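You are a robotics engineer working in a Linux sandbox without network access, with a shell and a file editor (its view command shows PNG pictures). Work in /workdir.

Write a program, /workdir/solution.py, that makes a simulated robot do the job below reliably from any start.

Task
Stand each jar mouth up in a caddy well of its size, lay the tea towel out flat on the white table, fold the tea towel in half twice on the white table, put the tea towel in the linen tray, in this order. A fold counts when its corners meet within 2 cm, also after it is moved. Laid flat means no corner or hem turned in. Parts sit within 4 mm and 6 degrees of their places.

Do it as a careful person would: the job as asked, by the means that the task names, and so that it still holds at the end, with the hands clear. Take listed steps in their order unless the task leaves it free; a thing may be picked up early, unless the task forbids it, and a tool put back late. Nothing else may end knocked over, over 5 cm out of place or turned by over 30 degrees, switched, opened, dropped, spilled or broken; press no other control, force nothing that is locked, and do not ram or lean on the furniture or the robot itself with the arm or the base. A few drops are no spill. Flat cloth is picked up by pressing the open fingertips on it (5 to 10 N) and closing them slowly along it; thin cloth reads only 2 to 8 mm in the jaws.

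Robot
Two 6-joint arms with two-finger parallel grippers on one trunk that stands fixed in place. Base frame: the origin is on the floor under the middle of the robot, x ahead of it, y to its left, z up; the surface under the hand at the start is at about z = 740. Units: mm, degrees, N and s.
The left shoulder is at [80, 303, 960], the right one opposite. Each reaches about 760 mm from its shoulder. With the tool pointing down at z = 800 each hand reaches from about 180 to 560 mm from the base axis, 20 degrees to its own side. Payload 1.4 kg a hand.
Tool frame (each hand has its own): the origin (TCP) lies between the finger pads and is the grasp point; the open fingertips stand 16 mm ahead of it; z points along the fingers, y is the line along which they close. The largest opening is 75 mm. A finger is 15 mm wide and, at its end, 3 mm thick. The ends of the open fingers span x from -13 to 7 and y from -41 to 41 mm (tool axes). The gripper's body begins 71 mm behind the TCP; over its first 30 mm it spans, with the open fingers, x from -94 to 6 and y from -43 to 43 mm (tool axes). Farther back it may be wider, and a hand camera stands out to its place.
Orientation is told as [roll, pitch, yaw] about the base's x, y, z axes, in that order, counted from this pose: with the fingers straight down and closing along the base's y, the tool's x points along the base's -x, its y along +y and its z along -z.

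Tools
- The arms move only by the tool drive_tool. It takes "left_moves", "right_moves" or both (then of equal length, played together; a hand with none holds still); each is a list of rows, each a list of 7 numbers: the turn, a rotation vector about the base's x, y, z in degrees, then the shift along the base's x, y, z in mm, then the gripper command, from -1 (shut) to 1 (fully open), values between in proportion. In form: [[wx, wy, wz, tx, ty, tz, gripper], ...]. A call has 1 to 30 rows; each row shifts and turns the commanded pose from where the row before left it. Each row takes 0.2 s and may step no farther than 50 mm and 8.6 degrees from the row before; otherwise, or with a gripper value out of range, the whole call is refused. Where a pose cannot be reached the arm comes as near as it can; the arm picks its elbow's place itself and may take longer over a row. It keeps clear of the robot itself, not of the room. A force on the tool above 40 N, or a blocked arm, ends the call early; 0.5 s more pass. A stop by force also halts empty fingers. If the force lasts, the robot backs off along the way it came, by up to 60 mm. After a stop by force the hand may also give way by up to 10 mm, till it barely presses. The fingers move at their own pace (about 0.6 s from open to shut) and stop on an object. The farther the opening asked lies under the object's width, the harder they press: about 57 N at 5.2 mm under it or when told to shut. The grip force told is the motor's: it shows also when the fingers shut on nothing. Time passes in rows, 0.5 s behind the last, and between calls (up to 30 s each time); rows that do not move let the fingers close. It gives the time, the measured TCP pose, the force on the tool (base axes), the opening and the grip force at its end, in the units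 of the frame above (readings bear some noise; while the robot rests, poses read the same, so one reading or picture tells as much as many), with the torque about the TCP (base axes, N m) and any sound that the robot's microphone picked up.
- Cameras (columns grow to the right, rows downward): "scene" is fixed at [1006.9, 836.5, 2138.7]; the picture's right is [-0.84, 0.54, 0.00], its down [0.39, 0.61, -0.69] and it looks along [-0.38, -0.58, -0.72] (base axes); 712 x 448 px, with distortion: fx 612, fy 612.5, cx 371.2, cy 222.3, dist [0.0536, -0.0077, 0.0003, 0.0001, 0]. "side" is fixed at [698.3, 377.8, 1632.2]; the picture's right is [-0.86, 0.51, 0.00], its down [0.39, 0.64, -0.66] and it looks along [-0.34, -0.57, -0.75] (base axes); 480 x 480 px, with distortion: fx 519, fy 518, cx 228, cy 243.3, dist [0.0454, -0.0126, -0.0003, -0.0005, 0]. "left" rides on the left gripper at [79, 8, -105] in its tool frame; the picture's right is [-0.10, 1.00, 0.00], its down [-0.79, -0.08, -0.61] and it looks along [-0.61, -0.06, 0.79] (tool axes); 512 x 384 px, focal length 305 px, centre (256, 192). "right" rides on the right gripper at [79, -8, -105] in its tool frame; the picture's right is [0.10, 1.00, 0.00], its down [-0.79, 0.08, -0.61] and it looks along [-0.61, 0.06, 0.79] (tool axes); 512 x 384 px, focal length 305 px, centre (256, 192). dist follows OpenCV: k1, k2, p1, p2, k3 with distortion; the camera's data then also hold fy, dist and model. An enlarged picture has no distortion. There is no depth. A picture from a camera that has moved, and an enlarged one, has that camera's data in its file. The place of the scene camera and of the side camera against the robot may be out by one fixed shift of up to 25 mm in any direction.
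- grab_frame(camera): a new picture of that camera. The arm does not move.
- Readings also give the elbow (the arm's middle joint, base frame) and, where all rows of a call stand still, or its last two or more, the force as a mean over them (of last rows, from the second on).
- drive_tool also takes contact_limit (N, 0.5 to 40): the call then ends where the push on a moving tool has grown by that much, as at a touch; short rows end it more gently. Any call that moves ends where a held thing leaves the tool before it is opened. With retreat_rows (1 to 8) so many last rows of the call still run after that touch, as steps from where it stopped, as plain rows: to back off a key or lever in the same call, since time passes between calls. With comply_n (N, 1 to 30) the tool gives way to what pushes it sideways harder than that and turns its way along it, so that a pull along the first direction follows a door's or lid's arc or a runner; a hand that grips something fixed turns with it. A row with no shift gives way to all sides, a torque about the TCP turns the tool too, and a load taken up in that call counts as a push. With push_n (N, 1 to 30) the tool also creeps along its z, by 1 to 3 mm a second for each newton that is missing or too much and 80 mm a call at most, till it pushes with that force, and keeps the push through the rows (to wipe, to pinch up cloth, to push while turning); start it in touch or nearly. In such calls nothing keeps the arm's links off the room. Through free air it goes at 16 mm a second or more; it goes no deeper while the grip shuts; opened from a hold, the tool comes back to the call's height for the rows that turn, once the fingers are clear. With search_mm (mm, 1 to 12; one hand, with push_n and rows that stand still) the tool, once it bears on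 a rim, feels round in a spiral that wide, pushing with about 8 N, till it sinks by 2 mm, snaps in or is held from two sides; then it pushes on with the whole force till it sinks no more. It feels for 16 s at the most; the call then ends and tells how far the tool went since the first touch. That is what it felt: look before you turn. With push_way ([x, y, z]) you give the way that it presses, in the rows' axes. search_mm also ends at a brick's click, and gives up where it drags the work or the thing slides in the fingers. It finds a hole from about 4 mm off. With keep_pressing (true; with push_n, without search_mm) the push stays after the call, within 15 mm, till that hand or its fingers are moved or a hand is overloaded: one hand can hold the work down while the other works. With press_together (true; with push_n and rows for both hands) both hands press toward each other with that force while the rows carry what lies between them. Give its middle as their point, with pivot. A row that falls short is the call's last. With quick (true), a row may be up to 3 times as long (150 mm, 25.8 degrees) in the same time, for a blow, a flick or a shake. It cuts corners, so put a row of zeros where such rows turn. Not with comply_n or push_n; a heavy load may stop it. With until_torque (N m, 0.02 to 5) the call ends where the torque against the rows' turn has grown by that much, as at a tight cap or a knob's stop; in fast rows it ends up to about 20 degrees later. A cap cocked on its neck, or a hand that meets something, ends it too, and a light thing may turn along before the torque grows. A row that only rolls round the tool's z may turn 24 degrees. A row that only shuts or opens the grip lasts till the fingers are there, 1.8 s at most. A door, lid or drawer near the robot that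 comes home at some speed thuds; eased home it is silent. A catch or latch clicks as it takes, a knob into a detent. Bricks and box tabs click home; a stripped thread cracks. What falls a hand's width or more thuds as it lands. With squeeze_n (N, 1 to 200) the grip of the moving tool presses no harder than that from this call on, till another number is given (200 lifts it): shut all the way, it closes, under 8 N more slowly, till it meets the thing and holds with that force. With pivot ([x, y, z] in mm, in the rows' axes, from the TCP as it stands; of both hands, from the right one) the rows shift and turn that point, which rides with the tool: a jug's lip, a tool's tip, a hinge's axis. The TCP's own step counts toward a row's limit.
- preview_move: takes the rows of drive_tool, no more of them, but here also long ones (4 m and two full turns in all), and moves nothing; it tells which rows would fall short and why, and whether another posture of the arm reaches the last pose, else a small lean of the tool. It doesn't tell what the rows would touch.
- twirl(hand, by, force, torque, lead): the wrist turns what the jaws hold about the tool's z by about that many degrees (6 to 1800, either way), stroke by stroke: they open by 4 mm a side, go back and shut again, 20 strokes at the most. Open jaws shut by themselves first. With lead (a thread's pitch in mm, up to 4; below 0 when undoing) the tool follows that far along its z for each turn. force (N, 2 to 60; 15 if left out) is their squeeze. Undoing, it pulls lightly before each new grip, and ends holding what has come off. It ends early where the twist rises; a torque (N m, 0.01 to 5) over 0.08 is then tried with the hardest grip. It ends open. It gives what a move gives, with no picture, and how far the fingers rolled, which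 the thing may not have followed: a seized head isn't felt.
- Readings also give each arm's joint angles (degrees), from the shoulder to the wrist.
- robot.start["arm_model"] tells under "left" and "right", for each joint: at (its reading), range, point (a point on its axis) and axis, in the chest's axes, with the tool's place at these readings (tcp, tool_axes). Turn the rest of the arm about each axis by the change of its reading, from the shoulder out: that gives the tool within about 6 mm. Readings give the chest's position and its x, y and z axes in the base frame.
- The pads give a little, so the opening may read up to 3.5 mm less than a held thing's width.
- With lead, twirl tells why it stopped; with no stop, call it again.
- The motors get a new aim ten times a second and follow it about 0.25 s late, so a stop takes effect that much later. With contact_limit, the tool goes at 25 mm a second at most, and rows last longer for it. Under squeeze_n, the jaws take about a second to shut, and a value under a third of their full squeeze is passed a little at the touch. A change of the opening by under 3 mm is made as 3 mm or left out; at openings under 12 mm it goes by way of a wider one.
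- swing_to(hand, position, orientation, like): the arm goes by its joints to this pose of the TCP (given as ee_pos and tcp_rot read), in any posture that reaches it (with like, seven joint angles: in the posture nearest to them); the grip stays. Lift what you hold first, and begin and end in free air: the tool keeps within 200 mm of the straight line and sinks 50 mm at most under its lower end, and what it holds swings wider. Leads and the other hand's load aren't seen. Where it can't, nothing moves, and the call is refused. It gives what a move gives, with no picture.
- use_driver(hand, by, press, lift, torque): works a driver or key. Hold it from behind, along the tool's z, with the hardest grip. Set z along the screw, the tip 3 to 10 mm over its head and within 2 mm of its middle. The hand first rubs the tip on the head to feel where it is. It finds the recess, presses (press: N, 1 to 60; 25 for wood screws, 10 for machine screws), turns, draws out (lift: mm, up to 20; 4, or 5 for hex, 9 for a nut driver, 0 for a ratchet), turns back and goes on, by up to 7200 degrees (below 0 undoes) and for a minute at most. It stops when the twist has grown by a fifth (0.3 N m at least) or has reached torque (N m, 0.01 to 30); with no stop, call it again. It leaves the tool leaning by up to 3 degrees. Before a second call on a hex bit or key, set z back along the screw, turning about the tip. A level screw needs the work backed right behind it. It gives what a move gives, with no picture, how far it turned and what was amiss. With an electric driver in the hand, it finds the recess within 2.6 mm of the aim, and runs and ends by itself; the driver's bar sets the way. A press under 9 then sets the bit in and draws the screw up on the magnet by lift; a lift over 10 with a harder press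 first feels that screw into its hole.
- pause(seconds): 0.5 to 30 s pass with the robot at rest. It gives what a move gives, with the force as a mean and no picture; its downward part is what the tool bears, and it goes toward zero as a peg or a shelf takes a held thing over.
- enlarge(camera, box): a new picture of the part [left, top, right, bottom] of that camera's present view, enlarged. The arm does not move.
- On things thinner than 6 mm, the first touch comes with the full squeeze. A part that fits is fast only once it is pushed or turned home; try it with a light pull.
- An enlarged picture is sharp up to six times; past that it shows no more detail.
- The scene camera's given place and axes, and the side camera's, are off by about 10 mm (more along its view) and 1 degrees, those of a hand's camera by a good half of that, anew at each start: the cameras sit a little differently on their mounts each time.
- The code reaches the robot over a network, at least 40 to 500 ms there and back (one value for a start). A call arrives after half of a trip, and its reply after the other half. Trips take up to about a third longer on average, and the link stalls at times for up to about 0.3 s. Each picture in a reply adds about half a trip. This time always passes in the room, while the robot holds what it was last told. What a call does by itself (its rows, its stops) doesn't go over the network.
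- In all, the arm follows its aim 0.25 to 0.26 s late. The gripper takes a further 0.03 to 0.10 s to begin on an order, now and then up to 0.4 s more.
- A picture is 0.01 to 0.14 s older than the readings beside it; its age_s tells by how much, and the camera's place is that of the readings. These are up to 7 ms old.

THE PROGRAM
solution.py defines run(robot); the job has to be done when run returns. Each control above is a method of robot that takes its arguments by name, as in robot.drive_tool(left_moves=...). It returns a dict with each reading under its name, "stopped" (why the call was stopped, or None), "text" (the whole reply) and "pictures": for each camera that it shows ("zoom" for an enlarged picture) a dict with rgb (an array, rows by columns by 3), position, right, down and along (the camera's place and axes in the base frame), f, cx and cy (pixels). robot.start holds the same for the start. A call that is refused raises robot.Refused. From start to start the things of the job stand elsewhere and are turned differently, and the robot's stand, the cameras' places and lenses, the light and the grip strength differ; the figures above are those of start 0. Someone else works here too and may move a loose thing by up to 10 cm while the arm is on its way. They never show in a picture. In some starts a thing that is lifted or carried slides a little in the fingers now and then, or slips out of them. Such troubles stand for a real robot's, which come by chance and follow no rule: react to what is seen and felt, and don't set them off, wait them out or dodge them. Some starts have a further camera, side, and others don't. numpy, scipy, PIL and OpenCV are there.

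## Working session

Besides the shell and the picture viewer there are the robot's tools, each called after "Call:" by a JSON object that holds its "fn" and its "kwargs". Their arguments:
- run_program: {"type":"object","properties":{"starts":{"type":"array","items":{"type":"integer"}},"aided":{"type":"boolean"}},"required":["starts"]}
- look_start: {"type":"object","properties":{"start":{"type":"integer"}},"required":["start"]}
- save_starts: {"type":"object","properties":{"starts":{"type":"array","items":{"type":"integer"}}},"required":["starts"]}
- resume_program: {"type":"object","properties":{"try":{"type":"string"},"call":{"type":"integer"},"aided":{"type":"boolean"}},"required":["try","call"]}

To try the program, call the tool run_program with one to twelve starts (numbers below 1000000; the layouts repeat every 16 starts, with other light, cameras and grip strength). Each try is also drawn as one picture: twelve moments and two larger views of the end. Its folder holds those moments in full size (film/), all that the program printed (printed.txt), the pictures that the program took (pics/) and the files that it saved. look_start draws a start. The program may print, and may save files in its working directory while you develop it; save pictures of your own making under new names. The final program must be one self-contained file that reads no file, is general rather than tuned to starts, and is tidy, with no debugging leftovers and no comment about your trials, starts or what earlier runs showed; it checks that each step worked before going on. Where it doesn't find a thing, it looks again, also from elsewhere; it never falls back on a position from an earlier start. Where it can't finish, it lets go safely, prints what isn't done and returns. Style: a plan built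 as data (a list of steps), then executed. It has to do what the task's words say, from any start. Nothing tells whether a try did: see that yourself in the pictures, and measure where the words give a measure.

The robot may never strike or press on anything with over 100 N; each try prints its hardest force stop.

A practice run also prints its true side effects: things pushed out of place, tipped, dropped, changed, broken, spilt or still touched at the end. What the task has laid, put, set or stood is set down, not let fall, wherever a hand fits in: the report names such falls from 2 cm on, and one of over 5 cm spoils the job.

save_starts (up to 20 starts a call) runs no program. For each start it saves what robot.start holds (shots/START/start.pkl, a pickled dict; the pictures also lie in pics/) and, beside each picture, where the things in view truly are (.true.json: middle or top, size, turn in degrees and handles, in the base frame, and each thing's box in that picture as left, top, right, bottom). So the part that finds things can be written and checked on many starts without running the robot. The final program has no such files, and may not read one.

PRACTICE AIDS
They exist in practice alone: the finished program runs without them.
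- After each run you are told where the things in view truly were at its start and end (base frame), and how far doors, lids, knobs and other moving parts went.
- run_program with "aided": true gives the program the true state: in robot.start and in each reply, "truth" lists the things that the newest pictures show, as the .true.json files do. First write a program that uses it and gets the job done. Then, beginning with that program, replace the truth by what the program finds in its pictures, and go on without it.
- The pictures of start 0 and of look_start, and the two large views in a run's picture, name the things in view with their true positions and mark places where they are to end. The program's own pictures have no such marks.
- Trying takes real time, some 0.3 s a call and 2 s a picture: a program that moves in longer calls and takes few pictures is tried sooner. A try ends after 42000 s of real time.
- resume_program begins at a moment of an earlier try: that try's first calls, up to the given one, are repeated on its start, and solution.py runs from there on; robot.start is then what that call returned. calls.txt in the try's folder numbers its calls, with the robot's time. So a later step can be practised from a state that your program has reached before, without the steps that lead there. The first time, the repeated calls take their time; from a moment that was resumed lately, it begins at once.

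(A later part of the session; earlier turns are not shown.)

```bash
cd /workdir; cat src/70_towel_see.py src/72_towel_haul.py
```

```text
# -------------------------------------------------------------------------------- seeing the towel

TOWEL_LENGTH, TOWEL_WIDTH, CLOTH_Z = 388.0, 310.0, TABLE_Z + 2
TOWEL_AREA = TOWEL_LENGTH * TOWEL_WIDTH
OUTLINE_STEP = 4.0
CHECK, STRIPE = 39.3, 8.6


def blue_cells(grid, view, shown):
    """Those of the cells shown that are clearly bluer than the white table, with the stripes between them."""
    shade = np.log(grid.map(view, blur(view.rgb, 0.8), CLOTH_Z) + 12)
    tint = shade[..., 2] - shade[..., 0]
    tint -= np.clip(np.percentile(np.append(tint[shown], 0), 25), -0.25, 0.08)
    level = np.clip(0.45 * np.median(np.append(tint[shown & (tint > 0.2)], 1)), 0.14, 0.22)
    blue = cv2.morphologyEx(np.uint8(shown & (tint > level)), cv2.MORPH_OPEN, disc(1))
    return cv2.morphologyEx(blue, cv2.MORPH_CLOSE, disc(7))


def shaded_cells(grid, eye, box, top):
    """The cells of the table that a box covers or hides from an eye."""
    corners = at_height(box.corners, top)
    shadow = eye + (corners - eye) * (eye[2] - TABLE_Z) / max(eye[2] - top, 20)
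    hull = cv2.convexHull(grid.to_cells(np.vstack([corners, shadow])).astype(np.int32))
    return cv2.fillConvexPoly(np.zeros(grid.points.shape[:2], np.uint8), hull, 1) > 0


def thread_directions(colours):
    """The direction of the towel's check in each cell, as a complex number of four times its angle."""
    down, right = np.gradient(blur(np.log(colours[..., 0] + 20), 1.0))
    slope = right + 1j * down
    return slope ** 4 / (abs(slope) ** 3 + 1e-9)


def cloth_and_bare(room, grid, view):
    """The cells in which a view shows the towel, and those in which it shows that the towel is not."""
    shown = grid.shown(view, CLOTH_Z) & ~shaded_cells(grid, view.position, room.caddy, SAFE_HEIGHT)
    blue = blue_cells(grid, view, shown & (room.table.outside(grid.points) < -5))
    return blue, cv2.erode(np.uint8(shown), disc(3)) & (1 - blue)


def side_lengths(corners):
    return norm(np.roll(corners, -1, axis=0) - corners)


def evenly_spaced(ring):
    ring = np.vstack([ring, ring[0]])
    way = np.concatenate([[0], np.cumsum(norm(np.diff(ring, axis=0)))])
    return resample(ring, way, np.arange(0, way[-1] + 1e-6, OUTLINE_STEP))


def with_pale_border(outline, views):
    """The outline of the blue, widened as far as the stripes that cross it go on."""
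    def smooth(values, length):
        return gaussian_filter1d(values, length / OUTLINE_STEP, axis=0, mode="wrap")

    outline, offsets = smooth(outline, 3), np.arange(-5.0, 14)
    normals = left_of(unit(np.roll(outline, 3, axis=0) - np.roll(outline, -3, axis=0)))
    points = at_height(outline[:, None] + offsets[:, None] * normals[:, None], CLOTH_Z)
    echo = np.zeros(points.shape[:2])
    for view in views:
        red = sample(np.where(view.unhidden(), np.log(view.rgb[..., 0] + np.float32(20)), np.nan), view.project(points))
        stripes = red - smooth(red, 10)
        echo += np.where(np.isfinite(stripes).all(axis=1, keepdims=True), stripes * stripes[:, :1], 0)
    echo = smooth(echo, 14)
    border = np.minimum.accumulate(echo > 0.3 * echo[:, :1], axis=1).sum(axis=1) + offsets[0] - 1
    return evenly_spaced(outline + median_filter(np.maximum(border, 0), 21, mode="wrap")[:, None] * normals)


@dataclass
class Hem:
    """A straight stretch of the outline; `flaw` tells by how much it is unlike a whole side of the towel."""
    start: np.ndarray
    end: np.ndarray
    alignment: float
    flaw: float


@dataclass
class Patch:
    """The part of the uppermost cloth round a spot, which counts from a corner along its two hems.

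    The check ends in a pale stripe at those hems that face the way `pale`, and in blue at the others.
    """
    corner: np.ndarray
    hems: np.ndarray
    pale: np.ndarray
    spot: tuple = (26, 26)

    def check(self, own):
        """How blue the cloth is at places that count from the corner."""
        is_stripe = -own * np.sign(self.hems @ self.pale) % CHECK < STRIPE
        return blur(np.where(is_stripe, 0.3, 1).prod(axis=-1) * (own > 0).all(axis=-1), 1.2)

    def tint(self, view, own):
        """How blue a view shows such places, and whether it shows them."""
        pixels = view.project(self.corner + own @ self.hems)
        shade = np.log(sample(blur(view.rgb, 0.6), pixels, 0) + 12)
        return shade[..., 2] - shade[..., 0], sample(view.unhidden(), pixels, 0) > 0.9

    def locate(self, view, reach=15):
        """How well a view shows the check near there (1 at best), and by how much it lies off."""
        steps, inner = np.arange(-48.0 - reach, 49 + reach), np.s_[reach:-reach, reach:-reach]
        own = np.stack(np.meshgrid(steps, steps), axis=-1) + self.spot
        check, (tint, shown) = self.check(own), self.tint(view, own[inner])
        if (shown * check[inner]).sum() < 500:
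            return 0.0, np.zeros(3)
        match = np.nan_to_num(cv2.matchTemplate(check, tint, cv2.TM_CCOEFF_NORMED, mask=np.float32(shown)), posinf=0)
        return match.max(), (reach - np.array(np.unravel_index(match.argmax(), match.shape))[::-1]) @ self.hems

    def tuck(self, views):
        """How much is missing at the corner, along its diagonal."""
        own, evidence = np.stack(np.meshgrid(*[np.arange(-12, 48)] * 2), axis=-1), []
        check = self.check(own)
        for view in views:
            match, shift = self.locate(view)
            tint, shown = replace(self, corner=self.corner + shift).tint(view, own)
            if match > 0.6 and shown.all():
                table, blue = np.median(tint[check < 0.01]), np.median(tint[check > 0.99])
                surplus = check * ((tint - table) / (blue - table) - check / 2)
                evidence.append(np.bincount(own.sum(axis=-1).clip(min=0).ravel(), surplus.ravel()).cumsum())
        return np.sum(evidence, axis=0).argmin() / np.sqrt(2) if evidence else np.nan


@dataclass
class Oblong:
    """The flat or folded towel, with the way to its `front` and that to the corner of its two pale hems."""
    corners: np.ndarray
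    front: np.ndarray
    pale: np.ndarray

    @property
    def frame(self):
        """Its middle, its axes with x along those sides that point most to the front, and its half size."""
        middle, sides = self.corners.mean(axis=0), np.roll(self.corners, -1, axis=0) - self.corners
        axes = turn_about(2, bearing(max(unit(sides - np.roll(sides, 2, axis=0)), key=lambda way: way @ self.front)))
        return middle, axes, abs((self.corners - middle) @ axes).mean(axis=0)[:2]

    def moved(self, goal, goal_axes):
        middle, axes, _ = self.frame
        turn = axes @ goal_axes.T
        return Oblong(goal + (self.corners - middle) @ turn, self.front @ turn, self.pale @ turn)


class Towel:
    """The towel's outline on the table, anticlockwise: where some view shows it and none shows bare table."""

    def __init__(self, room, views):
        self.room, self.views, self.grid = room, views, Grid(room.table.middle, 560, 2)
        grid = self.grid
        cloth, bare = np.max([cloth_and_bare(room, grid, view) for view in views], axis=0)
        blue = cv2.morphologyEx(cv2.morphologyEx(cloth & (1 - bare), cv2.MORPH_OPEN, disc(1)), cv2.MORPH_CLOSE, disc(7))
        contours, _ = cv2.findContours(blue, cv2.RETR_EXTERNAL, cv2.CHAIN_APPROX_NONE)
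        contour = max(contours, key=cv2.contourArea, default=np.zeros((1, 1, 2), np.int32))[::-1, 0]
        self.share_seen = cv2.dilate(bare, disc(5))[contour[:, 1], contour[:, 0]].mean()
        self.outline = with_pale_border(evenly_spaced(at_height(grid.to_room(contour), TABLE_Z)), views)
        self.area = cv2.contourArea(np.float32(self.outline[:, :2]))
        self.mask = cv2.fillPoly(0 * blue, [np.rint(grid.to_cells(self.outline)).astype(np.int32)], 1)
        self.points = at_height(grid.points[self.mask > 0], TABLE_Z)
        self.middle, self.footprint = self.points.mean(axis=0), grid.points[::7, ::7][self.mask[::7, ::7] > 0]

    def depth(self, points):
        """How far points lie inside the outline."""
        inside = cv2.distanceTransform(self.mask, cv2.DIST_L2, 5)
        return self.grid.cell * sample(inside, self.grid.to_cells(points), 0)

    def has_moved(self, view):
        """Whether a view shows bare table where the towel was, or, if that lay flat, cloth beside it."""
        cloth, bare = cloth_and_bare(self.room, self.grid, view)
        beside = 1 - cv2.dilate(self.mask, disc(14 if self.raggedness < 15 and self.area > 0.4 * TOWEL_AREA else 60))
        return (bare & cv2.erode(self.mask, disc(11)) | cloth & beside & cv2.dilate(self.mask, disc(40))).sum() > 300

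    @property
    def sides(self):
        """The lengths of the sides, in two pairs of a short and a long one."""
        return np.sort(side_lengths(self.corners).reshape(2, 2))

    @property
    def raggedness(self):
        """How far the outline strays from the four-sided figure that fits it."""
        sides = np.linspace(self.corners, np.roll(self.corners, -1, axis=0), 80).reshape(-1, 1, 3)
        distances = norm(sides - self.outline)
        return max(distances.min(axis=0).max(), distances.min(axis=1).max())

    def corner_patches(self, pale, z=CLOTH_Z):
        sides = np.roll(self.corners, -1, axis=0) - self.corners
        ways = unit(sides - np.roll(sides, 2, axis=0))
        return [Patch(at_height(corner, z), np.array([ways[i], -ways[i - 1]]), pale) for i, corner in enumerate(self.corners)]

    def pale_way(self):
        """The way from the flat towel's middle to the corner at which its two pale hems meet."""
        return max(unit(self.corners - self.middle), key=lambda pale: sum(
            patch.locate(view)[0] for patch in self.corner_patches(pale) for view in self.views))

    @cached_property
    def tucks(self):
        return np.array([patch.tuck(self.views) for patch in self.corner_patches(self.pale_way())])

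    def tips(self):
        """The points of the outline that stand out most, the farthest first."""
        tips = []
        for point in self.outline[np.argsort(-norm(self.outline - self.middle))]:
            if all(norm(point - tip) > 110 for tip in tips):
                tips.append(point)
        return tips

    def hems(self):
        """The straight stretches of the outline, with how well each runs along the check."""
        count, spans = len(self.outline), np.arange(int(1.4 * TOWEL_LENGTH / OUTLINE_STEP))
        ahead = self.outline[(np.arange(count)[:, None] + spans) % count] - self.outline[:, None]
        bulge = np.tril(abs(left_of(unit(ahead)) @ np.swapaxes(ahead, 1, 2))).max(axis=2)
        merit = (norm(ahead) - 3 * bulge) * (bulge < 3 + 0.04 * norm(ahead))
        threads, hems = self.grid.merge(self.views, CLOTH_Z, thread_directions)[self.mask > 0], []
        while merit.max() > 110:
            first, span = np.unravel_index(merit.argmax(), merit.shape)
            start, along, length = self.outline[first], unit(ahead[first, span]), norm(ahead[first, span])
            offset = (np.arange(count)[:, None] - first) % count
            merit[(offset < span - 3) | (offset + spans > count + 3)] = 0
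            x, y = (self.points - start) @ along, (self.points - start) @ left_of(along)
            band = threads[(x > 0) & (x < length) & (y > bulge[first, span] + 5) & (y < 70)]
            alignment = (band.sum() * np.exp(-4j * bearing(along))).real / (abs(band).sum() + 1e-9)
            overhang = np.ptp(np.append(x[y < 60], [0, length])) - length
            shortfall = min(abs(length + 8 - side) for side in (TOWEL_WIDTH, TOWEL_LENGTH))
            hems.append(Hem(start, start + length * along, alignment, overhang + shortfall))
        return hems

    @cached_property
    def corners(self):
        """The corners, anticlockwise, of the four-sided figure that fits the outline."""
        corners = at_height(cv2.boxPoints(cv2.minAreaRect(np.float32(self.outline[:, :2]))), TABLE_Z)
        for _ in range(3):
            normals = left_of(unit(np.roll(corners, -1, axis=0) - corners))
            nearest = abs(self.outline @ normals.T - (corners * normals).sum(axis=1)).argmin(axis=1)
            if np.bincount(nearest, minlength=4).min() < 5:
                break
            lines = np.array([cv2.fitLine(np.float32(self.outline[nearest == side, :2]), cv2.DIST_HUBER, 0, 0.01, 0.01)
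                              for side in range(4)])[..., 0]
            lines = np.cross(at_height(lines[:, 2:], 1.0), at_height(lines, 0.0))
            crossings = np.cross(np.roll(lines, 1, axis=0), lines)
            if abs(crossings[:, 2]).min() < 0.7:
                break
            corners = at_height(crossings / crossings[:, 2:], TABLE_Z)
        return corners


def see_towel(station, near=None):
    """Looks for the towel around some points, and all over the table if it is not wholly there."""
    room, views = station.room, []
    for attempt in range(4):
        points = table_points(room.table, 45)
        if near is not None:
            points = points[norm(points[:, None, :2] - near[:, :2]).min(axis=1) < 70]
        views += station.overlook(station.arms, points)
        if attempt == 1:
            station.park(showing=points)
        if attempt < 2:
            views += station.watch(surroundings(points, 40))
        towel = Towel(room, views)
        near = towel.footprint if towel.area > 0.1 * TOWEL_AREA else None
        if near is not None and towel.share_seen > 0.98 - 0.15 * attempt:
            room.towel = near
            return towel
    raise Trouble("the tea towel is not in sight")


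# ------------------------------------------------------------------------------- hauling the towel

HOVER, NEAR, LOOSE_HOLD = 70.0, 20.0, 20.0
HAND_ANGLES = [np.arange(-75, 76, 15) * DEG, np.arange(-70, 91, 10) * DEG, np.arange(-60, 61, 15) * DEG]
SUBSTEPS, TOP = 6, 4


@dataclass
class Pinch:
    """How the fingers take up cloth and put it down.

    They come down this far open, with their middle `lead` outward of the point at which they meet,
    which lies `depth` inside the cloth. They press with `force`, the outer finger lower by the angle
    `cant`, and stay open by `bulk` at least when they have caught enough. `strictness` tells how much
    the direction in which they close matters, `firmness` how much their slant does and `within` how
    much the place does. They draw the cloth over the table by `drag` and let go at the height `drop`.
    """
    opening: float
    lead: float
    strictness: float
    within: float
    drop: float
    depth: float = 35.0
    drag: float = 70.0
    force: float = 4.0
    bulk: float = 1.4
    cant: float = 0.0
    firmness: float = 1.0


CORNER_PINCH = Pinch(opening=54, lead=27, strictness=3, within=6, drop=28, cant=2.5 * DEG)
TIP_PINCH = Pinch(opening=70, lead=35, strictness=0.5, within=10, drop=28, depth=52, cant=3 * DEG)
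TOP_LAYER_PINCH = Pinch(opening=42, lead=0, strictness=3, within=4, drop=25)
MIDDLE_PINCH = Pinch(opening=42, lead=0, strictness=6, within=2.5, drop=13, drag=120, force=7)
< truncated lines 299-312 >
... the fingers that is wanted at each point, and
    `flips` are the ways round that the hand may be. By `mark` its camera checks the first point.
    """
    arm: Arm
    kind: Pinch
    track: np.ndarray
    outward: np.ndarray
    sweep: np.ndarray
    mark: Patch | None = None
    flips: tuple = (0.0, np.pi)
    tilt: np.ndarray | float = 0.0
    roll: np.ndarray | float = 0.0

    def attitude(self, outward, tilt, roll, flip, twist, lean, cant):
        wanted = turn_about(2, outward + np.pi / 2 + twist) @ turn_about(0, self.kind.cant + tilt) @ turn_about(2, flip + roll)
        return wanted @ turn_about(0, cant) @ attitude(0, lean)


def cheapest_sequence(costs, axes, weight):
    """The cheapest way through one grid of costs after the other; steps cost their square.

    It never moves along the first axis. Returns the cost and the values of the axes on the way.
    """
    totals = [costs[0]]
    for cost in costs[1:]:
        total = totals[-1]
        for index, axis in enumerate(axes[1:], 1):
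            steps = weight * (axis[:, None] - axis) ** 2
            total = np.moveaxis((np.moveaxis(total, index, -1)[..., None] + steps).min(axis=-2), -1, index)
        totals.append(total + cost)
    grid = np.stack(np.meshgrid(*axes, indexing="ij"), axis=-1).reshape(-1, len(axes))
    way = [grid[totals[-1].argmin()]]
    for total in totals[-2::-1]:
        steps = np.where(grid[:, 0] == way[0][0], weight * norm(grid - way[0]) ** 2, np.inf)
        way.insert(0, grid[(total.ravel() + steps).argmin()])
    return totals[-1].min(), np.array(way)


class Haul:
    """One or two hands pinch the towel, take it along their tracks and let go of it.

    A hand's path has a station every SUBSTEPS: over the first point of its track, at each point,
    at the end of the sweep and over that.
    """

    def __init__(self, station, *pulls):
        self.station, self.rig, self.room = station, station.rig, station.room
        self.pulls, self.arms = {pull.arm: pull for pull in pulls}, [pull.arm for pull in pulls]
        self.paths, costs = {}, {}
        for pull in pulls * len(pulls):
            costs[pull.arm], self.paths[pull.arm] = self.steer(pull)
            self.cost = sum(costs.values())
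            if self.cost > 1e3 or len(self.paths) == len(pulls) and self.mutual_gap > 20:
                return
        self.cost += 1e3 * (self.mutual_gap < 8)

    def gap(self, arm, joints, other, index):
        return gap_between(arm, joints, other, self.paths[other][index], [self.pulls[a].kind.opening for a in (arm, other)])

    @property
    def mutual_gap(self):
        arm, other = self.arms[0], self.arms[-1]
        return np.inf if arm is other else self.gap(arm, self.paths[arm], other, slice(None)).min()

    def steer(self, pull):
        """The cost and the joint path of the best attitudes of a hand along its track."""
        arm, other, kind = pull.arm, self.rig.other(pull.arm), pull.kind
        spot, beyond = pull.track[0] + kind.lead * heading(pull.outward[0]), pull.track[-1] + pull.sweep
        tips = np.vstack([spot + HOVER * UP, spot, pull.track[1:], beyond, beyond + HOVER * UP])
        wanted = np.pad(np.column_stack(np.broadcast_arrays(pull.outward, pull.tilt, pull.roll)), ((1, 2), (0, 0)), mode="edge")
        axes, costs = [np.array(pull.flips), *HAND_ANGLES], []
        flip, twist, lean, cant = np.meshgrid(*axes, indexing="ij")
        for index, tip in enumerate(tips):
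            joints = arm.reach_tip(tip, pull.attitude(*wanted[index], flip, twist, lean, cant))
            margin = 6 + 2 * arm.slack(joints) / DEG
            usable = (margin > 6) & ((index != 1) | (cant == 0))
            for opening in np.linspace(kind.opening, 0, 4 if index == 1 else 1):
                margin[usable] = np.minimum(margin[usable], self.room.clearance(arm, joints[usable], opening) - 4)
            usable &= margin > 0
            if not usable.any():
                return np.inf, None
            if other in self.paths:
                gaps = self.gap(arm, joints[usable], other, index * SUBSTEPS)
                margin[usable] = np.minimum(margin[usable], np.maximum(gaps - 14, (gaps - 14) / 6))
            posture = kind.strictness * twist ** 2 + kind.firmness * (cant ** 2 + 0.3 * lean ** 2)
            posture *= 3 if index in (1, len(tips) - 3) else 0.3
            costs.append(np.where(usable, 3 * np.exp(-np.maximum(margin, -20) / 7) + posture, 1e4))
        cost, angles = cheapest_sequence(costs, axes, 2.0)
        stations = np.arange(len(tips)) * SUBSTEPS
        steps = resample(np.column_stack([tips, wanted, angles]), stations, np.arange(stations[-1] + 1))
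        path = arm.reach_tip(steps[:, :3], pull.attitude(*steps[:, 3:].T))
        is_sound = (arm.slack(path).min() > -2.5 * DEG and abs(np.diff(path, axis=0)).max() < 20 * DEG
                    and self.room.clearance(arm, path, kind.opening).min() > 2)
        return cost + 1e3 * (not is_sound), path

    def posture(self, arm, station, shift=0.0):
        """An arm's posture at a station of its path, with the hand shifted."""
        return arm.shift_tip(self.paths[arm][station * SUBSTEPS - (station < 0)], shift)

    @property
    def turn(self):
        """The angle by which the haul turns the towel."""
        one, *others = self.pulls.values()
        headings = bearing(one.track - others[0].track) if others else one.outward
        return headings[-1] - headings[0]

    def hover(self, arms):
        for arm in arms:
            arm.opening = self.pulls[arm].kind.opening
            self.station.travel(arm, self.paths[arm][0], rest=2)

    def sight(self, arm):
        """How far the cloth lies beside where a hand expects it, as far as its camera can tell."""
        mark = self.pulls[arm].mark
        if not mark:
            return np.zeros(3)
        view = self.station.look(self.station.cameras[arm.name])
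        findings = [replace(mark, corner=mark.corner + rise * UP).locate(view) for rise in range(-9, 10, 3)]
        match, shift = max(findings, key=lambda finding: finding[0])
        return shift * (match > 0.6)

    def shift(self, arm, shift, first=0):
        self.paths[arm][first:] = arm.shift_tip(self.paths[arm][first:], shift)

    def approach(self, towel):
        station = self.station
        station.park(*[arm for arm in station.arms if arm not in self.arms] or self.arms[1:])
        self.hover(self.arms)
        if any(map(towel.has_moved, station.watch(surroundings(towel.outline, 60)))):
            raise Trouble("the tea towel has been moved")
        for arm in self.arms:
            self.shift(arm, self.sight(arm))

    def press(self, arms, force):
        """Presses open fingertips on their spots; those that come down beside them try again."""
        shifts = {arm: np.zeros(3) for arm in arms}
        for attempt in range(4):
            self.rig.follow({arm: straight(arm, arm.joints, self.posture(arm, 1, shift + NEAR * UP))
                             for arm, shift in shifts.items()}, speed=0.4, rest=0)
            self.rig.follow({arm: [self.posture(arm, 1, shift - 3 * UP)] for arm, shift in shifts.items()},
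                            speed=0.15, press=force, rest=2)
            misses = {arm: at_height(arm.tip - arm.tip_at(self.posture(arm, 1)), 0.0) for arm in shifts}
            shifts = {arm: shifts[arm] - 0.8 * miss for arm, miss in misses.items()
                      if norm(miss) > self.pulls[arm].kind.within + attempt}
            if not shifts:
                return

    def shut(self, aims, opening=0.0):
        """Closes jaws at some aims, going on when the gathering cloth is taken for a slip."""
        for _ in range(3):
            with suppress(Slip):
                self.rig.send({arm: [aim] * 2 for arm, aim in aims.items()}, [opening] * 2)
                return

    def lift(self, arms, height):
        with suppress(Slip):
            self.rig.follow({arm: [arm.shift_tip(arm.joints, height * UP)] for arm in arms}, rest=2)

    def gather(self, arms, kind):
        """Closes pressed fingers slowly along the cloth, keeping up the push."""
        aims = {}
        for arm in arms:
            tool = arm.pose[1]
            line = at_height(tool[:, 1], 0.0) * (tool[:, 1] @ heading(self.pulls[arm].outward[0]))
            canted = arm.reach_tip(arm.tip, tilted(0.6 * kind.cant * line) @ tool)
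            aims[arm] = arm.aim + np.outer(np.linspace(0.3, 1, 5), arm.shift_tip(canted, -kind.lead * line) - arm.joints)
        with suppress(Slip):
            self.rig.send(aims, np.linspace(kind.opening, LOOSE_HOLD, 5))
        for opening in (LOOSE_HOLD, 0.0):
            self.shut({arm: aim[-1] for arm, aim in aims.items()}, opening)

    def pinch(self, arms):
        """Takes up the cloth, trying again and harder where the fingers catch too little."""
        kind = self.pulls[arms[0]].kind
        for attempt in range(4):
            self.press(arms, kind.force + 1.5 * attempt)
            self.gather(arms, kind)
            self.lift(arms, 10)
            arms = [arm for arm in arms if arm.width < kind.bulk]
            if not arms:
                return
            self.rig.follow({arm: [self.posture(arm, 1, NEAR * UP)] for arm in arms}, speed=0.3)
            self.rig.set_jaws(dict.fromkeys(arms, kind.opening))
        raise Trouble("the fingers do not catch the towel")

    def advance(self, first, last, speed=0.6):
        """Follows a part of the paths; cloth that slips from one hand in the air is still laid down by the other."""
        parts = {arm: path[first:last + 1] for arm, path in self.paths.items()}
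        try:
            self.rig.follow(parts, speed, rest=2)
        except Slip:
            reached = first + sum(norm(part - arm.joints) for arm, part in parts.items()).argmin()
            if reached < 2.5 * SUBSTEPS:
                raise
            self.advance(reached, last, speed)

    def span(self, index):
        return norm(np.subtract(*(arm.tip_at(path[index]) for arm, path in self.paths.items())))

    def stretch(self, first, last):
        """Parts the hands along their paths till the cloth holds them back, and keeps them that far apart."""
        one, two = self.arms
        steps = int(np.clip(np.ceil((self.span(last) - self.span(first)) / 35), 1, last - first))
        for index in np.linspace(first, last, steps + 1)[1:].round().astype(int):
            self.advance(index, index, speed=0.3)
            if self.span(index) - norm(one.tip - two.tip) > 22:
                break
        inward = unit(two.tip - one.tip) * max(self.span(last) - norm(one.tip - two.tip), 0) / 2
        self.shift(one, inward, last)
        self.shift(two, -inward, last)

    def carry(self):
        first, top = 2 * SUBSTEPS, (TOP + 1) * SUBSTEPS
        if len(self.arms) == 2:
            self.advance(first, top)
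            first = top + SUBSTEPS
            self.stretch(top, first)
        self.advance(first, -2 * SUBSTEPS - 1)
        self.rig.settle({arm: self.posture(arm, -2) for arm in self.arms}, within=6, tries=1)

    def release(self, arms, opening=None):
        self.rig.set_jaws({arm: opening or self.pulls[arm].kind.opening for arm in arms})
        self.rig.follow({arm: self.paths[arm][-2 * SUBSTEPS:] for arm in arms}, speed=0.35)

    def run(self, towel):
        self.approach(towel)
        self.pinch(self.arms)
        self.carry()
        self.release(self.arms)


class Hooking(Haul):
    """The second hand lifts a corner of the towel, so that the first can put a finger under all layers,
    run it along the edge and shut on it there."""

    def run(self, towel):
        hook, helper = self.arms
        self.approach(towel)
        self.pinch([helper])
        for first, last, speed in ((2, 3, 0.4), (3, 6, 0.2)):
            self.advance(first * SUBSTEPS, last * SUBSTEPS, speed)
            self.rig.settle({hook: self.posture(hook, last)}, within=HOOK.within, tries=3)
        across = hook.pose[1][:, 1]
        onto_lower_finger = self.posture(hook, 6, -0.3 * HOOK.opening * np.sign(across[2]) * across)
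        with suppress(Slip):
            self.rig.follow({hook: [onto_lower_finger]}, speed=0.15, opening=4.0)
        self.shut({hook: hook.aim})
        self.rig.follow({helper: self.paths[helper][6 * SUBSTEPS:-2 * SUBSTEPS]}, speed=0.3)
        self.release([helper])
        if hook.width < HOOK.bulk:
            raise Trouble("the finger does not get under the towel")


class Doubling(Haul):
    """Lifts the halved towel by its middle line. A pinch at its open side would take the top layer alone,
    so the first hand hooks it there; the second then pinches the crease."""

    def __init__(self, station, hook, pinch, hooking):
        super().__init__(station, hook, pinch)
        self.hooking, self.cost = hooking, self.cost + hooking.cost

    def gather(self, arms, kind):
        """The stiff crease is pushed up into an arch, and that is gripped clear of the table."""
        (arm,) = arms
        with suppress(Slip):
            self.rig.send({arm: [arm.aim] * 5}, np.linspace(kind.opening, kind.opening / 2, 5))
        raised = arm.shift_tip(arm.joints, 10 * UP)
        with suppress(Slip):
            self.rig.follow({arm: [(arm.joints + raised) / 2]})
            self.rig.settle({arm: raised}, within=3, tries=3)
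        self.shut({arm: arm.aim})

    def run(self, towel):
        hook, helper = self.arms
        self.station.park(helper)
        self.hover([hook])
        self.hooking.shift(hook, self.sight(hook))
        self.hooking.run(towel)
        self.hover([helper])
        self.shift(helper, self.sight(helper))
        self.pinch([helper])
        self.carry()
        self.release([hook], 14.0)
        self.release([helper])


class Slide(Haul):
    """Fingertips that rest on the towel move all its layers over the table together."""

    def run(self, towel):
        force = self.pulls[self.arms[0]].kind.force
        self.approach(towel)
        self.press(self.arms, force)
        self.rig.follow({arm: path[SUBSTEPS:-2 * SUBSTEPS] for arm, path in self.paths.items()},
                        speed=0.4, press=force, rest=2, sliding=True)
        self.rig.follow({arm: arm.shift_tip(np.tile(arm.joints, (3, 1)), np.outer([15, 40, HOVER], UP))
                         for arm in self.arms}, speed=0.4)


@dataclass
class Option:
    """A haul that is not worked out yet, with a rough cost."""
    cost: float
    pulls: list
    make: Callable = Haul

    def __lt__(self, other):
        return self.cost < other.cost


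def best_haul(station, options, enough=5):
    """The best of the first few options that the arms can carry out."""
    found = []
    for option in sorted(options):
        haul = option.make(station, *option.pulls)
        if haul.cost < 1e3:
            found.append((option.cost + haul.cost, haul))
        if len(found) == enough:
            break
    return min(found, key=lambda pair: pair[0], default=(0, None))[1]
```

```bash
cd /workdir; cat src/74_towel_steps.py src/80_plan.py
```

```text
# -------------------------------------------------------------- spreading, folding and putting away

GRIP_INWARD, SLIDE_LAG = 13.0, 7 * DEG
CREASE_ROLL, DOUBLE_CREASE_ROLL = 4.0, 14.0
HOOK_ABOVE = np.array([25, 21, 18, 16, 15, 15, 14, 10, 7, 5, 5])
HOOK_AHEAD = np.array([13, 13, 10, 8, 8, 8, 8, 10, 14, 18, 18])
HOOK_TILT = np.array([0, 2, 16, 26, 26, 26, 26, 26, 20, 14, 12]) * DEG
HOOK_ROLL = np.array([0, 0, 18, 45, 65, 65, 65, 67, 73, 82, 85]) * DEG


def reach_cost(room, arm, points):
    """Roughly how awkward it is for a hand to work at some points."""
    radius = norm((points - arm.base)[..., :2])
    free = [room.free_space(at_height(points, z)) - needed for z, needed in ((TABLE_Z + 50, 25), (TRUNK_BOTTOM + 25, 35))]
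    return 3 * np.exp(-np.min([*free, (625 - radius) / 3, (radius - 190) / 2], axis=0).clip(min=-200) / 15)


def working_cost(room, arms, points):
    """Roughly how awkward it is for one or two hands to work at their points at the same time."""
    cost = sum(reach_cost(room, arm, spots) for arm, spots in zip(arms, points))
    if len(arms) == 2:
        forearms = ([(spots + share * (arm.base - spots))[..., :2] for share in (0, 0.22, 0.45)]
                    for arm, spots in zip(arms, points))
        cost += 3 * np.exp((140 - np.min([norm(a - b) for a, b in itertools.product(*forearms)], axis=0)) / 35)
        line, middle = points[0] - points[1], (points[0] + points[1]) / 2
        best_line = np.pi / 2 - 0.7 * bearing(middle)
        cost += (wrap(bearing(line) - best_line, np.pi) * 600 / (norm(line) + 1)) ** 2
    return cost


def hook_cost(arm, point, inward):
    """How awkward it is for a hand to lie on its side at a point, with its fingers pointing `inward`."""
    spoke = (point - arm.base)[..., :2]
    beyond = np.minimum(abs(norm(spoke) - 455) - 160, 200)
    return (wrap(arm.side * (bearing(spoke) - bearing(inward)) - 66 * DEG) / (12 * DEG)) ** 2 + 4 * np.exp(beyond / 25)


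def far_cost(arm, point, line, reach):
    """How awkward it is to pinch along a line beyond `reach`, where the hand has to lean, which it can only across that line."""
    spoke = at_height(point - arm.base, 0.0)
    return 3 * np.exp(np.minimum(norm(spoke) - reach - 100 * norm(np.cross(unit(spoke), unit(line))), 200) / 25)


def best_places(room, outline, facing, cost_of, count=5):
    """Poses (cost, middle, axes) for a shape on the table: clear of all else, and little turned.

    The outline is given in the shape's own axes, which now have the heading `facing`. `cost_of`
    is handed a function that places such points in all poses, and gives the further cost of each.
    """
    middles, axes = table_points(room.table, 20), turn_about(2, np.arange(0, 360, 10) * DEG)
    middles = middles[room.open_table(middles) > 70]

    def placed(points):
        return middles[:, None, None] + at_height(points, 0.0) @ np.swapaxes(axes, 1, 2)

    grid = Grid(room.table.middle, 800, 5)
    gaps = sample(np.float32(room.open_table(at_height(grid.points, TABLE_Z))), grid.to_cells(placed(outline)), -300)
    costs = 3 * np.exp((12.0 - gaps.min(axis=-1).astype(float)) / 15)
    costs += 1.5 * wrap(bearing(axes[..., 0]) - facing) ** 2 + cost_of(placed)
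    for _ in range(count if len(middles) else 0):
        spot, turn = np.unravel_index(costs.argmin(), costs.shape)
        yield costs[spot, turn], middles[spot], axes[turn]
        costs[np.outer(norm(middles - middles[spot]) < 50, axes[:, :, 0] @ axes[turn, :, 0] > 0.9)] = np.inf


def laying_track(start, end, way, hang, kind):
    """Lifts cloth that hangs this far clear of the table, halts there, then trails it down taut along `way`."""
    heights = [hang + 20, hang - 6, *kind.drop + (hang - kind.drop) * np.array([0.78, 0.45, 0.04, 0])]
    descent = end - np.outer([1, 0.94, 0.6, 0.32, 0.1, 0], (hang + kind.drag) * way) + np.outer(heights, UP)
    rise = np.array([[0, 0], [0.02, 0.12], [0.22, 0.45], [0.58, 0.8], [1, 1]])
    return np.vstack([start + (descent[0] - start) * rise[:, [0, 0, 1]], descent])


def round_shoulder(arm, track):
    """The track with its rise bent round an arm's shoulder, and the angle by which the arm swivels."""
    ends, track = at_height(track[[0, TOP]] - arm.base, 0.0), track.copy()
    swivels, radii = (np.interp([0.28, 0.62], (0, 1), values) for values in (bearing(ends), norm(ends)))
    track[2:TOP] = at_height(arm.base + heading(swivels) * np.maximum(radii, 390)[:, None], track[2:TOP, 2] + 30)
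    return track, np.diff(bearing(ends))[0]


def laying_pulls(arms, kind, grips, outwards, along, track, way, span=None):
    """The pulls that take a held line along a track and turn it across `way`, and a cost for crossed arms."""
    track, swivel = round_shoulder(arms[0], track) if len(arms) == 1 else (track, 0.0)
    places, turn = (grips - grips.mean(axis=0)) @ along, swivel + wrap(bearing(left_of(way)) - bearing(along) - swivel)
    parted = places * span / np.ptp(places) if span else places
    turns, is_past_top = np.interp(np.arange(len(track)), [1, TOP], [0, turn]), np.arange(len(track)) > TOP
    line = heading(bearing(along) + turns)
    pulls = [Pull(arm, kind, track + line * np.where(is_past_top, late, early)[:, None], bearing(outward) + turns,
                  (12 if span else 28) * way + 6 * np.sign(late) * line[-1] + 11 * UP)
             for arm, outward, early, late in zip(arms, outwards, places, parted)]
    return pulls, np.exp(5 * (line @ unit(arms[0].base - arms[-1].base)).max())


def lays(station, grips, outwards, along, size, kind, span=None, hook=None):
    """Ways to pinch the towel at some points, lift it and lay it on the table with the held line leading.

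    The cloth comes to lie left of that line, which runs `along`, and is expected to have this size,
    along the line and across it. With a `span`, two hands pull it taut and part by that much at most.
    `hook` is the number of the hand that lies on its side, if one does.
    """
    room, front, options = station.room, size[1] / 2, []
    hang = np.hypot(size[1], size[0] / 2 * (len(grips) == 1)) - (18 if kind is MIDDLE_PINCH else GRIP_INWARD)
    ahead, behind = max(0.3 * kind.drag, 0), max(0.7 * kind.drag, -60)
    outline = rectangle_outline((front + (ahead + behind) / 2, size[0] / 2), 0, 40, None, 0).points + [(ahead - behind) / 2, 0, 0]

    def cost_of(arms, placed):
        sides = np.linspace(-0.5, 0.5, len(arms)) * (span or np.ptp(grips @ along))
        stops = [placed([(x, y) for x in (front, -front, front - hang - kind.drag)]) for y in sides]
        cost, ends = working_cost(room, arms, stops).sum(axis=-1), placed([(front - 15, 0), (15 - front, 0)])
        if hook is not None:
            cost += hook_cost(arms[hook], stops[hook], stops[1 - hook] - stops[hook]).mean(axis=-1)
        elif kind is not MIDDLE_PINCH and (size[0] > size[1] or len(arms) == 1):
            cost += 2 * working_cost(room, station.arms, [ends, ends[..., ::-1, :]]).min(axis=-1)
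        return cost

    for arms in itertools.permutations(station.arms, len(grips)):
        if hook is not None and arms[hook].side * (grips[hook] - grips[1 - hook])[1] < 0:
            continue
        for placing, middle, axes in best_places(room, outline, bearing(along) - np.pi / 2, partial(cost_of, arms)):
            way = axes[:, 0]
            track = laying_track(grips.mean(axis=0), middle + (front - 18) * way, way, hang, kind)
            pulls, crossing = laying_pulls(arms, kind, grips, outwards, along, track, way, span)
            options.append(Option(working_cost(room, arms, grips) + placing + crossing, pulls))
    return options


def corner_grip(towel, end, along, inward, depth):
    """Where to pinch the corner from which a hem runs `along`."""
    x, y = np.array([along, inward]) @ (towel.points - end).T
    across = y[(abs(x - depth) < 8) & (y > -25)].min(initial=25) + GRIP_INWARD
    return end + across * inward + along * (x[(abs(y - across) < 6) & (x > -25)].min(initial=25) + depth)


def hem_spreads(station, towel, start, end, kind):
    along = unit(end - start)
    grips = np.array([corner_grip(towel, point, way * along, left_of(along), kind.depth) for point, way in ((start, 1), (end, -1))])
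    size = (TOWEL_LENGTH, TOWEL_WIDTH) if norm(end - start) > TOWEL_WIDTH + 15 else (TOWEL_WIDTH, TOWEL_LENGTH)
    return lays(station, grips, (-along, along), unit(grips[1] - grips[0]), size, kind, size[0] - 2 * kind.depth + 25)


def tip_spreads(station, towel, tips, kind):
    """Ways to stretch the towel between two of its tips or, by one tip, to bring it within reach of both hands."""
    outwards = np.array([unit(tip - towel.points[norm(towel.points - tip) < 70].mean(axis=0)) for tip in tips])
    grips = tips - kind.depth * outwards
    if len(tips) == 1:
        return lays(station, grips, outwards, left_of(outwards[0]), (TOWEL_WIDTH / 2, TOWEL_LENGTH), kind)
    return [option for order in ([0, 1], [1, 0]) for option in lays(
        station, grips[order], outwards[order], unit(grips[order[1]] - grips[order[0]]),
        (TOWEL_LENGTH + 50, TOWEL_WIDTH), kind, TOWEL_LENGTH + 45)]


def spreads(station, towel, held, peeling=False):
    """Lists of ways to open the towel, the most promising first; none takes it just where it was last held."""
    def is_new(*points):
        return any(norm(held - point).min(initial=1e3) > 75 for point in points)

    hems = [hem for hem in towel.hems()
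            if hem.alignment > 0.28 and 220 < norm(hem.end - hem.start) < 1.05 * TOWEL_LENGTH and is_new(hem.start, hem.end)]
    for drag in (CORNER_PINCH.drag, 20, -70):
        kind = replace(TOP_LAYER_PINCH if peeling else CORNER_PINCH, drag=drag)
        yield [replace(option, cost=option.cost + hem.flaw / 8) for hem in hems
               for option in hem_spreads(station, towel, hem.start, hem.end, kind)]
    pairs = sorted(itertools.combinations(towel.tips(), 2), key=lambda pair: -norm(pair[0] - pair[1]))
    for tips in [pair for pair in pairs if is_new(*pair)][:3] + [[tip] for tip in towel.tips()]:
        yield tip_spreads(station, towel, np.array(tips), TOP_LAYER_PINCH if peeling else TIP_PINCH)


def middle_lines(corners):
    """The shorter middle line of an oblong, either way round: its ends, its direction and the size of the half."""
    sides = side_lengths(corners)
    for side in np.argsort(sides)[:2]:
        first, second, third, fourth = np.roll(corners, -side, axis=0)
        ends = np.array([first + fourth, second + third]) / 2
        yield ends, unit(ends[1] - ends[0]), (sides[side], sides[side - 1] / 2)


def halvings(station, oblong):
    """Ways to halve the flat towel: lifted by its middle line and pulled taut, it hangs and lies down folded."""
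    options = []
    for ends, along, size in middle_lines(oblong.corners):
        inwards, across = np.array([along, -along]), left_of(along)
        for option in lays(station, ends + 18 * inwards + CREASE_ROLL * across, [across] * 2, along, size, MIDDLE_PINCH, size[0] - 14):
            for pull, end, inward in zip(option.pulls, ends, inwards):
                pull.mark = Patch(at_height(end - 5 * CHECK * across, CLOTH_Z), np.array([across, inward]), oblong.pale, (5 * CHECK, 26))
            options.append(option)
    return options


def hook_pull(pull, pinch):
    """A pull made over for a hook. The crease forms ahead of it, and the other hand has cloth gathered in its jaws."""
    line = unit(at_height(pull.track - pinch.track, 0.0))
    ahead = left_of(line) * np.sign(left_of(line[-1]) @ pull.sweep)
    track = pull.track + np.outer(HOOK_ABOVE, UP) + HOOK_AHEAD[:, None] * ahead
    track[:2, 2] = TABLE_Z + np.array([27, 35])
    sense = np.sign(left_of(line[-1]) @ ahead[-1])
    return Pull(pull.arm, HOOK, track, np.unwrap(bearing(line)), 45 * line[-1] + 14 * UP, tilt=HOOK_TILT, roll=-sense * HOOK_ROLL)


def hooking_pulls(hook, helper):
    """The pulls that bring a hook to the start of its own, from the corner that its mark counts from."""
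    corner, (along, inward) = at_height(hook.mark.corner, TABLE_Z), hook.mark.hems
    axes, entry = np.array([along, inward, UP]), (corner - hook.track[0]) @ along + 70
    plough = [*[(entry, -80, 30)] * 2, (entry, -72, 3), (entry, 10, 3), (0.6 * entry, 6, 2), (0, 0, 0), (0, 0, 0)]
    peel = [(15, 52, 0), (15, 48, 12), *[(23, 30, 55)] * 3, (21, 30, 45), (17, 36, DOUBLE_CORNER_PINCH.drop)]
    outward = np.full(len(peel), bearing(-inward))
    return [Pull(hook.arm, HOOK, hook.track[0] + plough @ axes, outward, 0 * UP, flips=hook.flips),
            Pull(helper, DOUBLE_CORNER_PINCH, corner + peel @ axes, outward, 12 * UP - 10 * along, replace(hook.mark, spot=(26, 26)))]


def doublings(station, oblong):
    """Ways to fold the halved towel again by its middle line, laying it away from the robot with the hook's camera behind."""
    ends, along, size = max(middle_lines(oblong.corners), key=lambda line: -left_of(line[1])[0])
    order, near, options, hooking = np.argsort(ends @ oblong.front), left_of(along), [], None
    edge, inward = ends[order[0]], unit(ends[order[1]] - ends[order[0]])
    mark = Patch(at_height(edge + 4 * CHECK * near, CLOTH_Z + 3), np.array([-near, inward]), oblong.pale, (4 * CHECK, 26))
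    grips = ends + np.outer(np.array([28, 42])[order] * [1, -1], along) + DOUBLE_CREASE_ROLL * near
    for drag, penalty in ((CREASE_PINCH.drag, 0), (70, 8)):
        for option in lays(station, grips, [near] * 2, along, size, replace(CREASE_PINCH, drag=drag), size[0] - 48, order[0]):
            pinch = replace(option.pulls[order[1]], mark=replace(mark, spot=(4 * CHECK, 140)))
            hook = replace(hook_pull(option.pulls[order[0]], pinch), mark=mark, flips=(np.pi * (near @ left_of(inward) < 0),))
            hooking = hooking or Hooking(station, *hooking_pulls(hook, pinch.arm))
            if hooking.cost > 1e3:
                return []
            options.append(Option(option.cost + penalty, [hook, pinch, hooking], Doubling))
    return options


def towings(station, oblong):
    """Ways to tow the folded towel over the rim into the tray, by the middle of its first crease."""
    tray, (middle, axes, half) = station.room.tray, oblong.frame
    grip = middle + (half[0] - TOWING_PINCH.depth) * axes[:, 0]
    grip[2] = TRAY_FLOOR if tray.outside(grip) < 0 else TABLE_Z
    way = max(heading(tray.place[2] + np.arange(4) * np.pi / 2), key=lambda way: way @ (tray.middle - middle + 100 * axes[:, 0]))
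    end = at_height(tray.middle, TRAY_FLOOR) + (half[0] - TOWING_PINCH.depth + 10) * way
    curve = CubicHermiteSpline([0, 1], [grip, end], norm(end - grip) * np.array([axes[:, 0], way]))
    shares, heights = [0, 0.04, 0.11, 0.27, 0.46, 0.64, 0.79, 0.91, 1], [0, 12, 30, 47, 47, 46, 40, 30, TOWING_PINCH.drop]
    track, headings = curve(shares) + np.outer(heights, UP), np.unwrap(bearing(curve(shares, 1)))
    return [Option(reach_cost(station.room, arm, track).max(), [Pull(arm, TOWING_PINCH, track, headings, 5 * way + 10 * UP)])
            for arm in station.arms if np.ptp(headings) < 75 * DEG]


def halving_cost(station, placed):
    """How awkward it is to halve a flat towel whose length runs along its own x."""
    spots = [placed([(0, y)]) for y in (TOWEL_WIDTH / 2 - 20, 20 - TOWEL_WIDTH / 2)]
    return 2 * np.min([working_cost(station.room, arms, spots).sum(axis=-1) for arms in itertools.permutations(station.arms)], axis=0)


def towing_cost(station, placed):
    """How crooked the way into the tray is for a towel whose first crease faces its own x."""
    tray, middle, edge = station.room.tray, placed([(0, 0)])[..., 0, :], placed([(TOWEL_LENGTH / 4, 0)])[..., 0, :]
    onward = bearing(tray.middle - edge)
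    return 8 * (wrap(onward - bearing(edge - middle)) ** 2 + wrap(onward - tray.place[2], np.pi / 2) ** 2)


def doubling_cost(station, placed):
    """How awkward it is to fold a halved towel whose crease faces its own x, and to tow it from there."""
    costs = []
    for hook, helper in itertools.permutations(station.arms):
        spots = [(-70, 0), (55, 0), (55, 100), (-45, 140), (-110, 70), (-200, 80), (-200, -40), (-290, 80), (-290, -40)]
        edge, crease, beside, corner, entry, *hand = np.moveaxis(placed(spots * np.array([1, -hook.side])), -2, 0)
        inward, room_for_hand = crease - edge, station.room.free_space(at_height(hand, TABLE_Z + 75)).min(axis=0)
        costs.append(sum(hook_cost(hook, point, inward) / 2 for point in (edge, entry))
                     + far_cost(helper, crease, beside - crease, 545) + far_cost(helper, corner, inward, 510)
                     + sum(reach_cost(station.room, helper, point) for point in (crease, corner)) + 3 * np.exp((30 - room_for_hand) / 20))
    return np.min(costs, axis=0) + np.minimum(towing_cost(station, placed), 40) / 4


def resting_pulls(station, middles, turns, half, facing):
    """Pulls that move a towel along with some middles and turns: a small one by one hand, any other by two."""
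    for angle in np.arange(0, 360, 15) * DEG:
        if half.max() < 125:
            yield from ([Pull(arm, WIDE_TOUCH, middles, angle + turns, 10 * UP, flips=(0.0,))] for arm in station.arms)
        else:
            radius = ((half - 25) / (abs(heading(angle - facing)[:2]) + 1e-6)).min()
            spokes = heading(angle + turns) * (radius + 5 * np.sign(np.arange(len(turns))))[:, None]
            yield [Pull(arm, RESTING_TOUCH, track, angle + np.pi / 2 + 0.5 * (turns + turns.mean()), 10 * UP)
                   for arm, track in zip(station.arms, [middles + spokes, middles - spokes])]


def better_places(station, oblong, ways, cost_of, gain):
    """Up to two poses (cost, middle, axes) in which the towel lies better for one of the `ways`, by `gain` at least."""
    def haul_cost(moved):
        haul = best_haul(station, sorted(ways(station, moved))[:8], enough=2)
        return haul.cost / 2 if haul else np.inf

    (middle, axes, half), places, present = oblong.frame, [], haul_cost(oblong)
    limit = cost_of(station, lambda points: middle + at_height(points, 0.0) @ axes.T) + present - gain
    outline = rectangle_outline(half, 0, 40, None, 0).points
    for cost, *pose in best_places(station.room, outline, bearing(axes[:, 0]), partial(cost_of, station), 30):
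        if cost + min(present, 10) > limit or len(places) == 2:
            break
        cost += haul_cost(oblong.moved(*pose))
        places += [(cost, *pose)] * int(cost < limit)
    return places


def slides(station, oblong, places, part):
    """Ways to slide and turn the towel to one of some places, or a part of the way there."""
    room, options, shares = station.room, [], np.linspace(0, 1, 6)
    middle, axes, half = oblong.frame
    facing, outline = bearing(axes[:, 0]), rectangle_outline(half, 0, 40, None, 0).points
    for placing, goal, goal_axes in places:
        turn = np.clip(part * wrap(bearing(goal_axes[:, 0]) - facing), -100 * DEG, 100 * DEG)
        turns, middles = shares * (turn + np.clip(turn, -SLIDE_LAG, SLIDE_LAG)), middle + np.outer(part * shares, goal - middle)
        swept = middles[:, None] + outline @ np.swapaxes(turn_about(2, facing + turns), 1, 2)
        placing += 3 * np.exp(-room.open_table(swept).min() / 10)
        for pulls in resting_pulls(station, middles, turns, half, facing):
            arms, tracks = [pull.arm for pull in pulls], [pull.track for pull in pulls]
            crossing = np.exp(-5 * unit(tracks[0] - tracks[-1])[:, 1].min())
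            options.append(Option(placing + crossing + working_cost(room, arms, tracks).max(), pulls, Slide))
    return sorted(options)[:40]


@dataclass
class Shape:
    """The least and the greatest short and long sides of an oblong, and how ragged it may be."""
    least: tuple
    most: tuple
    raggedness: float

    def fits(self, towel):
        return (towel.sides > self.least).all() and (towel.sides < self.most).all() and towel.raggedness < self.raggedness


FLAT = Shape((299, 377), (325, 404), 16)
HALVED = Shape((175, 295), (203, 325), 18)
QUARTERED = Shape((125, 165), (175, 215), 22)


class TowelWork:
    """The steps with the towel. After each haul it is looked at anew; `closed_side` is the way that its first crease faces."""

    def __init__(self, station):
        self.station, self.held, self.closed_side = station, np.zeros((0, 3)), np.zeros(3)

    @cached_property
    def towel(self):
        return see_towel(self.station, self.station.room.towel)

    def haul(self, choices):
        """Carries out the best haul from the first list of ways that has a feasible one."""
        station, towel = self.station, self.towel
        haul = next(filter(None, (best_haul(station, options) for options in choices)), None)
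        del self.towel
        if not haul:
            raise Trouble("the tea towel is out of reach")
        self.held, station.room.towel = np.zeros((0, 3)), table_points(station.room.table)[:, :2]
        try:
            haul.run(towel)
        except Trouble:
            station.let_go()
            return
        pulls = list(haul.pulls.values())
        self.held = at_height([pull.track[-1] for pull in pulls], TABLE_Z)
        tracks = [pull.track[min(TOP + 2, len(pull.track) - 2):] for pull in pulls]
        station.room.towel = surroundings(np.linspace(tracks[0], tracks[-1], 6), 70)[:, :2]
        self.closed_side = turn_about(2, haul.turn) @ self.closed_side
        if pulls[0].kind is MIDDLE_PINCH:
            self.closed_side = unit(at_height(sum(pull.sweep for pull in pulls), 0.0))

    def haul_in_place(self, ways, front, cost_of, patience):
        """Carries out one of the `ways`, or else a slide, if the towel lies awkwardly for them."""
        station, oblong = self.station, Oblong(self.towel.corners, front, self.towel.pale_way())
        slide = partial(slides, station, oblong, better_places(station, oblong, ways, cost_of, 3.0 * 2 ** patience))
        self.haul(choice() for choice in (partial(slide, 1), partial(slide, 0.5), partial(ways, station, oblong)))

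    def spread(self):
        peeling = False
        for _ in range(10):
            if FLAT.fits(self.towel):
                return
            peeling = not peeling and self.towel.area < 0.62 * TOWEL_AREA and self.towel.raggedness < 30
            self.haul(spreads(self.station, self.towel, self.held, peeling))
        if not FLAT.fits(self.towel):
            raise Trouble("the tea towel does not come to lie flat")

    def halve(self):
        for attempt in range(5):
            if FLAT.fits(self.towel):
                length = max(np.diff(self.towel.corners, axis=0), key=norm)
                self.haul_in_place(halvings, length, halving_cost, attempt)
        if not HALVED.fits(self.towel):
            raise Trouble("the corners of the first fold do not meet")

    def quarter(self):
        for attempt in range(6):
            if HALVED.fits(self.towel):
                self.haul_in_place(doublings, self.closed_side, doubling_cost, attempt)
        if not QUARTERED.fits(self.towel):
            raise Trouble("the corners of the second fold do not meet")

    def stow(self):
        station, room = self.station, self.station.room
        for attempt in range(6):
            locate_tray(station, station.overlook(station.arms, room.tray.middle + square_steps(240, 60)))
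            self.haul_in_place(towings, self.closed_side, towing_cost, attempt)
            locate_tray(station, self.towel.views)
            if not QUARTERED.fits(self.towel):
                raise Trouble("the folds have come apart")
            if room.tray.outside(self.towel.outline).max() < 0:
                return
        raise Trouble("the tea towel does not lie within the tray")


# ---------------------------------------------------------------------------------------- the plan

@dataclass
class Step:
    """A part of the job. If it fails and has tries left, the work goes on `back` steps before it."""
    aim: str
    action: Callable
    tries: int = 1
    back: int = 0


def make_plan(station):
    towel = TowelWork(station)
    return [
        Step("find the things on the table", partial(survey, station), tries=3),
        Step("stand the jars in the caddy", partial(stand_jars, station)),
        Step("lay the tea towel out flat", towel.spread, tries=2),
        Step("fold the tea towel in half", towel.halve, tries=4, back=1),
        Step("fold the tea towel in half again", towel.quarter, tries=3, back=2),
        Step("put the tea towel in the linen tray", towel.stow, tries=3, back=3),
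        Step("take the hands clear", station.park, tries=2),
    ]


def run(robot):
    station = Station(robot)
    plan, done = make_plan(station), 0
    while done < len(plan):
        step = plan[done]
        try:
            step.action()
            done += 1
        except (Trouble, ValueError, IndexError, cv2.error) as trouble:
            step.tries -= 1
            with suppress(Trouble):
                station.let_go()
                station.park()
            if not step.tries:
                print(f"Not done: {'; '.join(step.aim for step in plan[done:-1] or plan[-1:])} ({trouble}).")
                return
            done -= step.back
```

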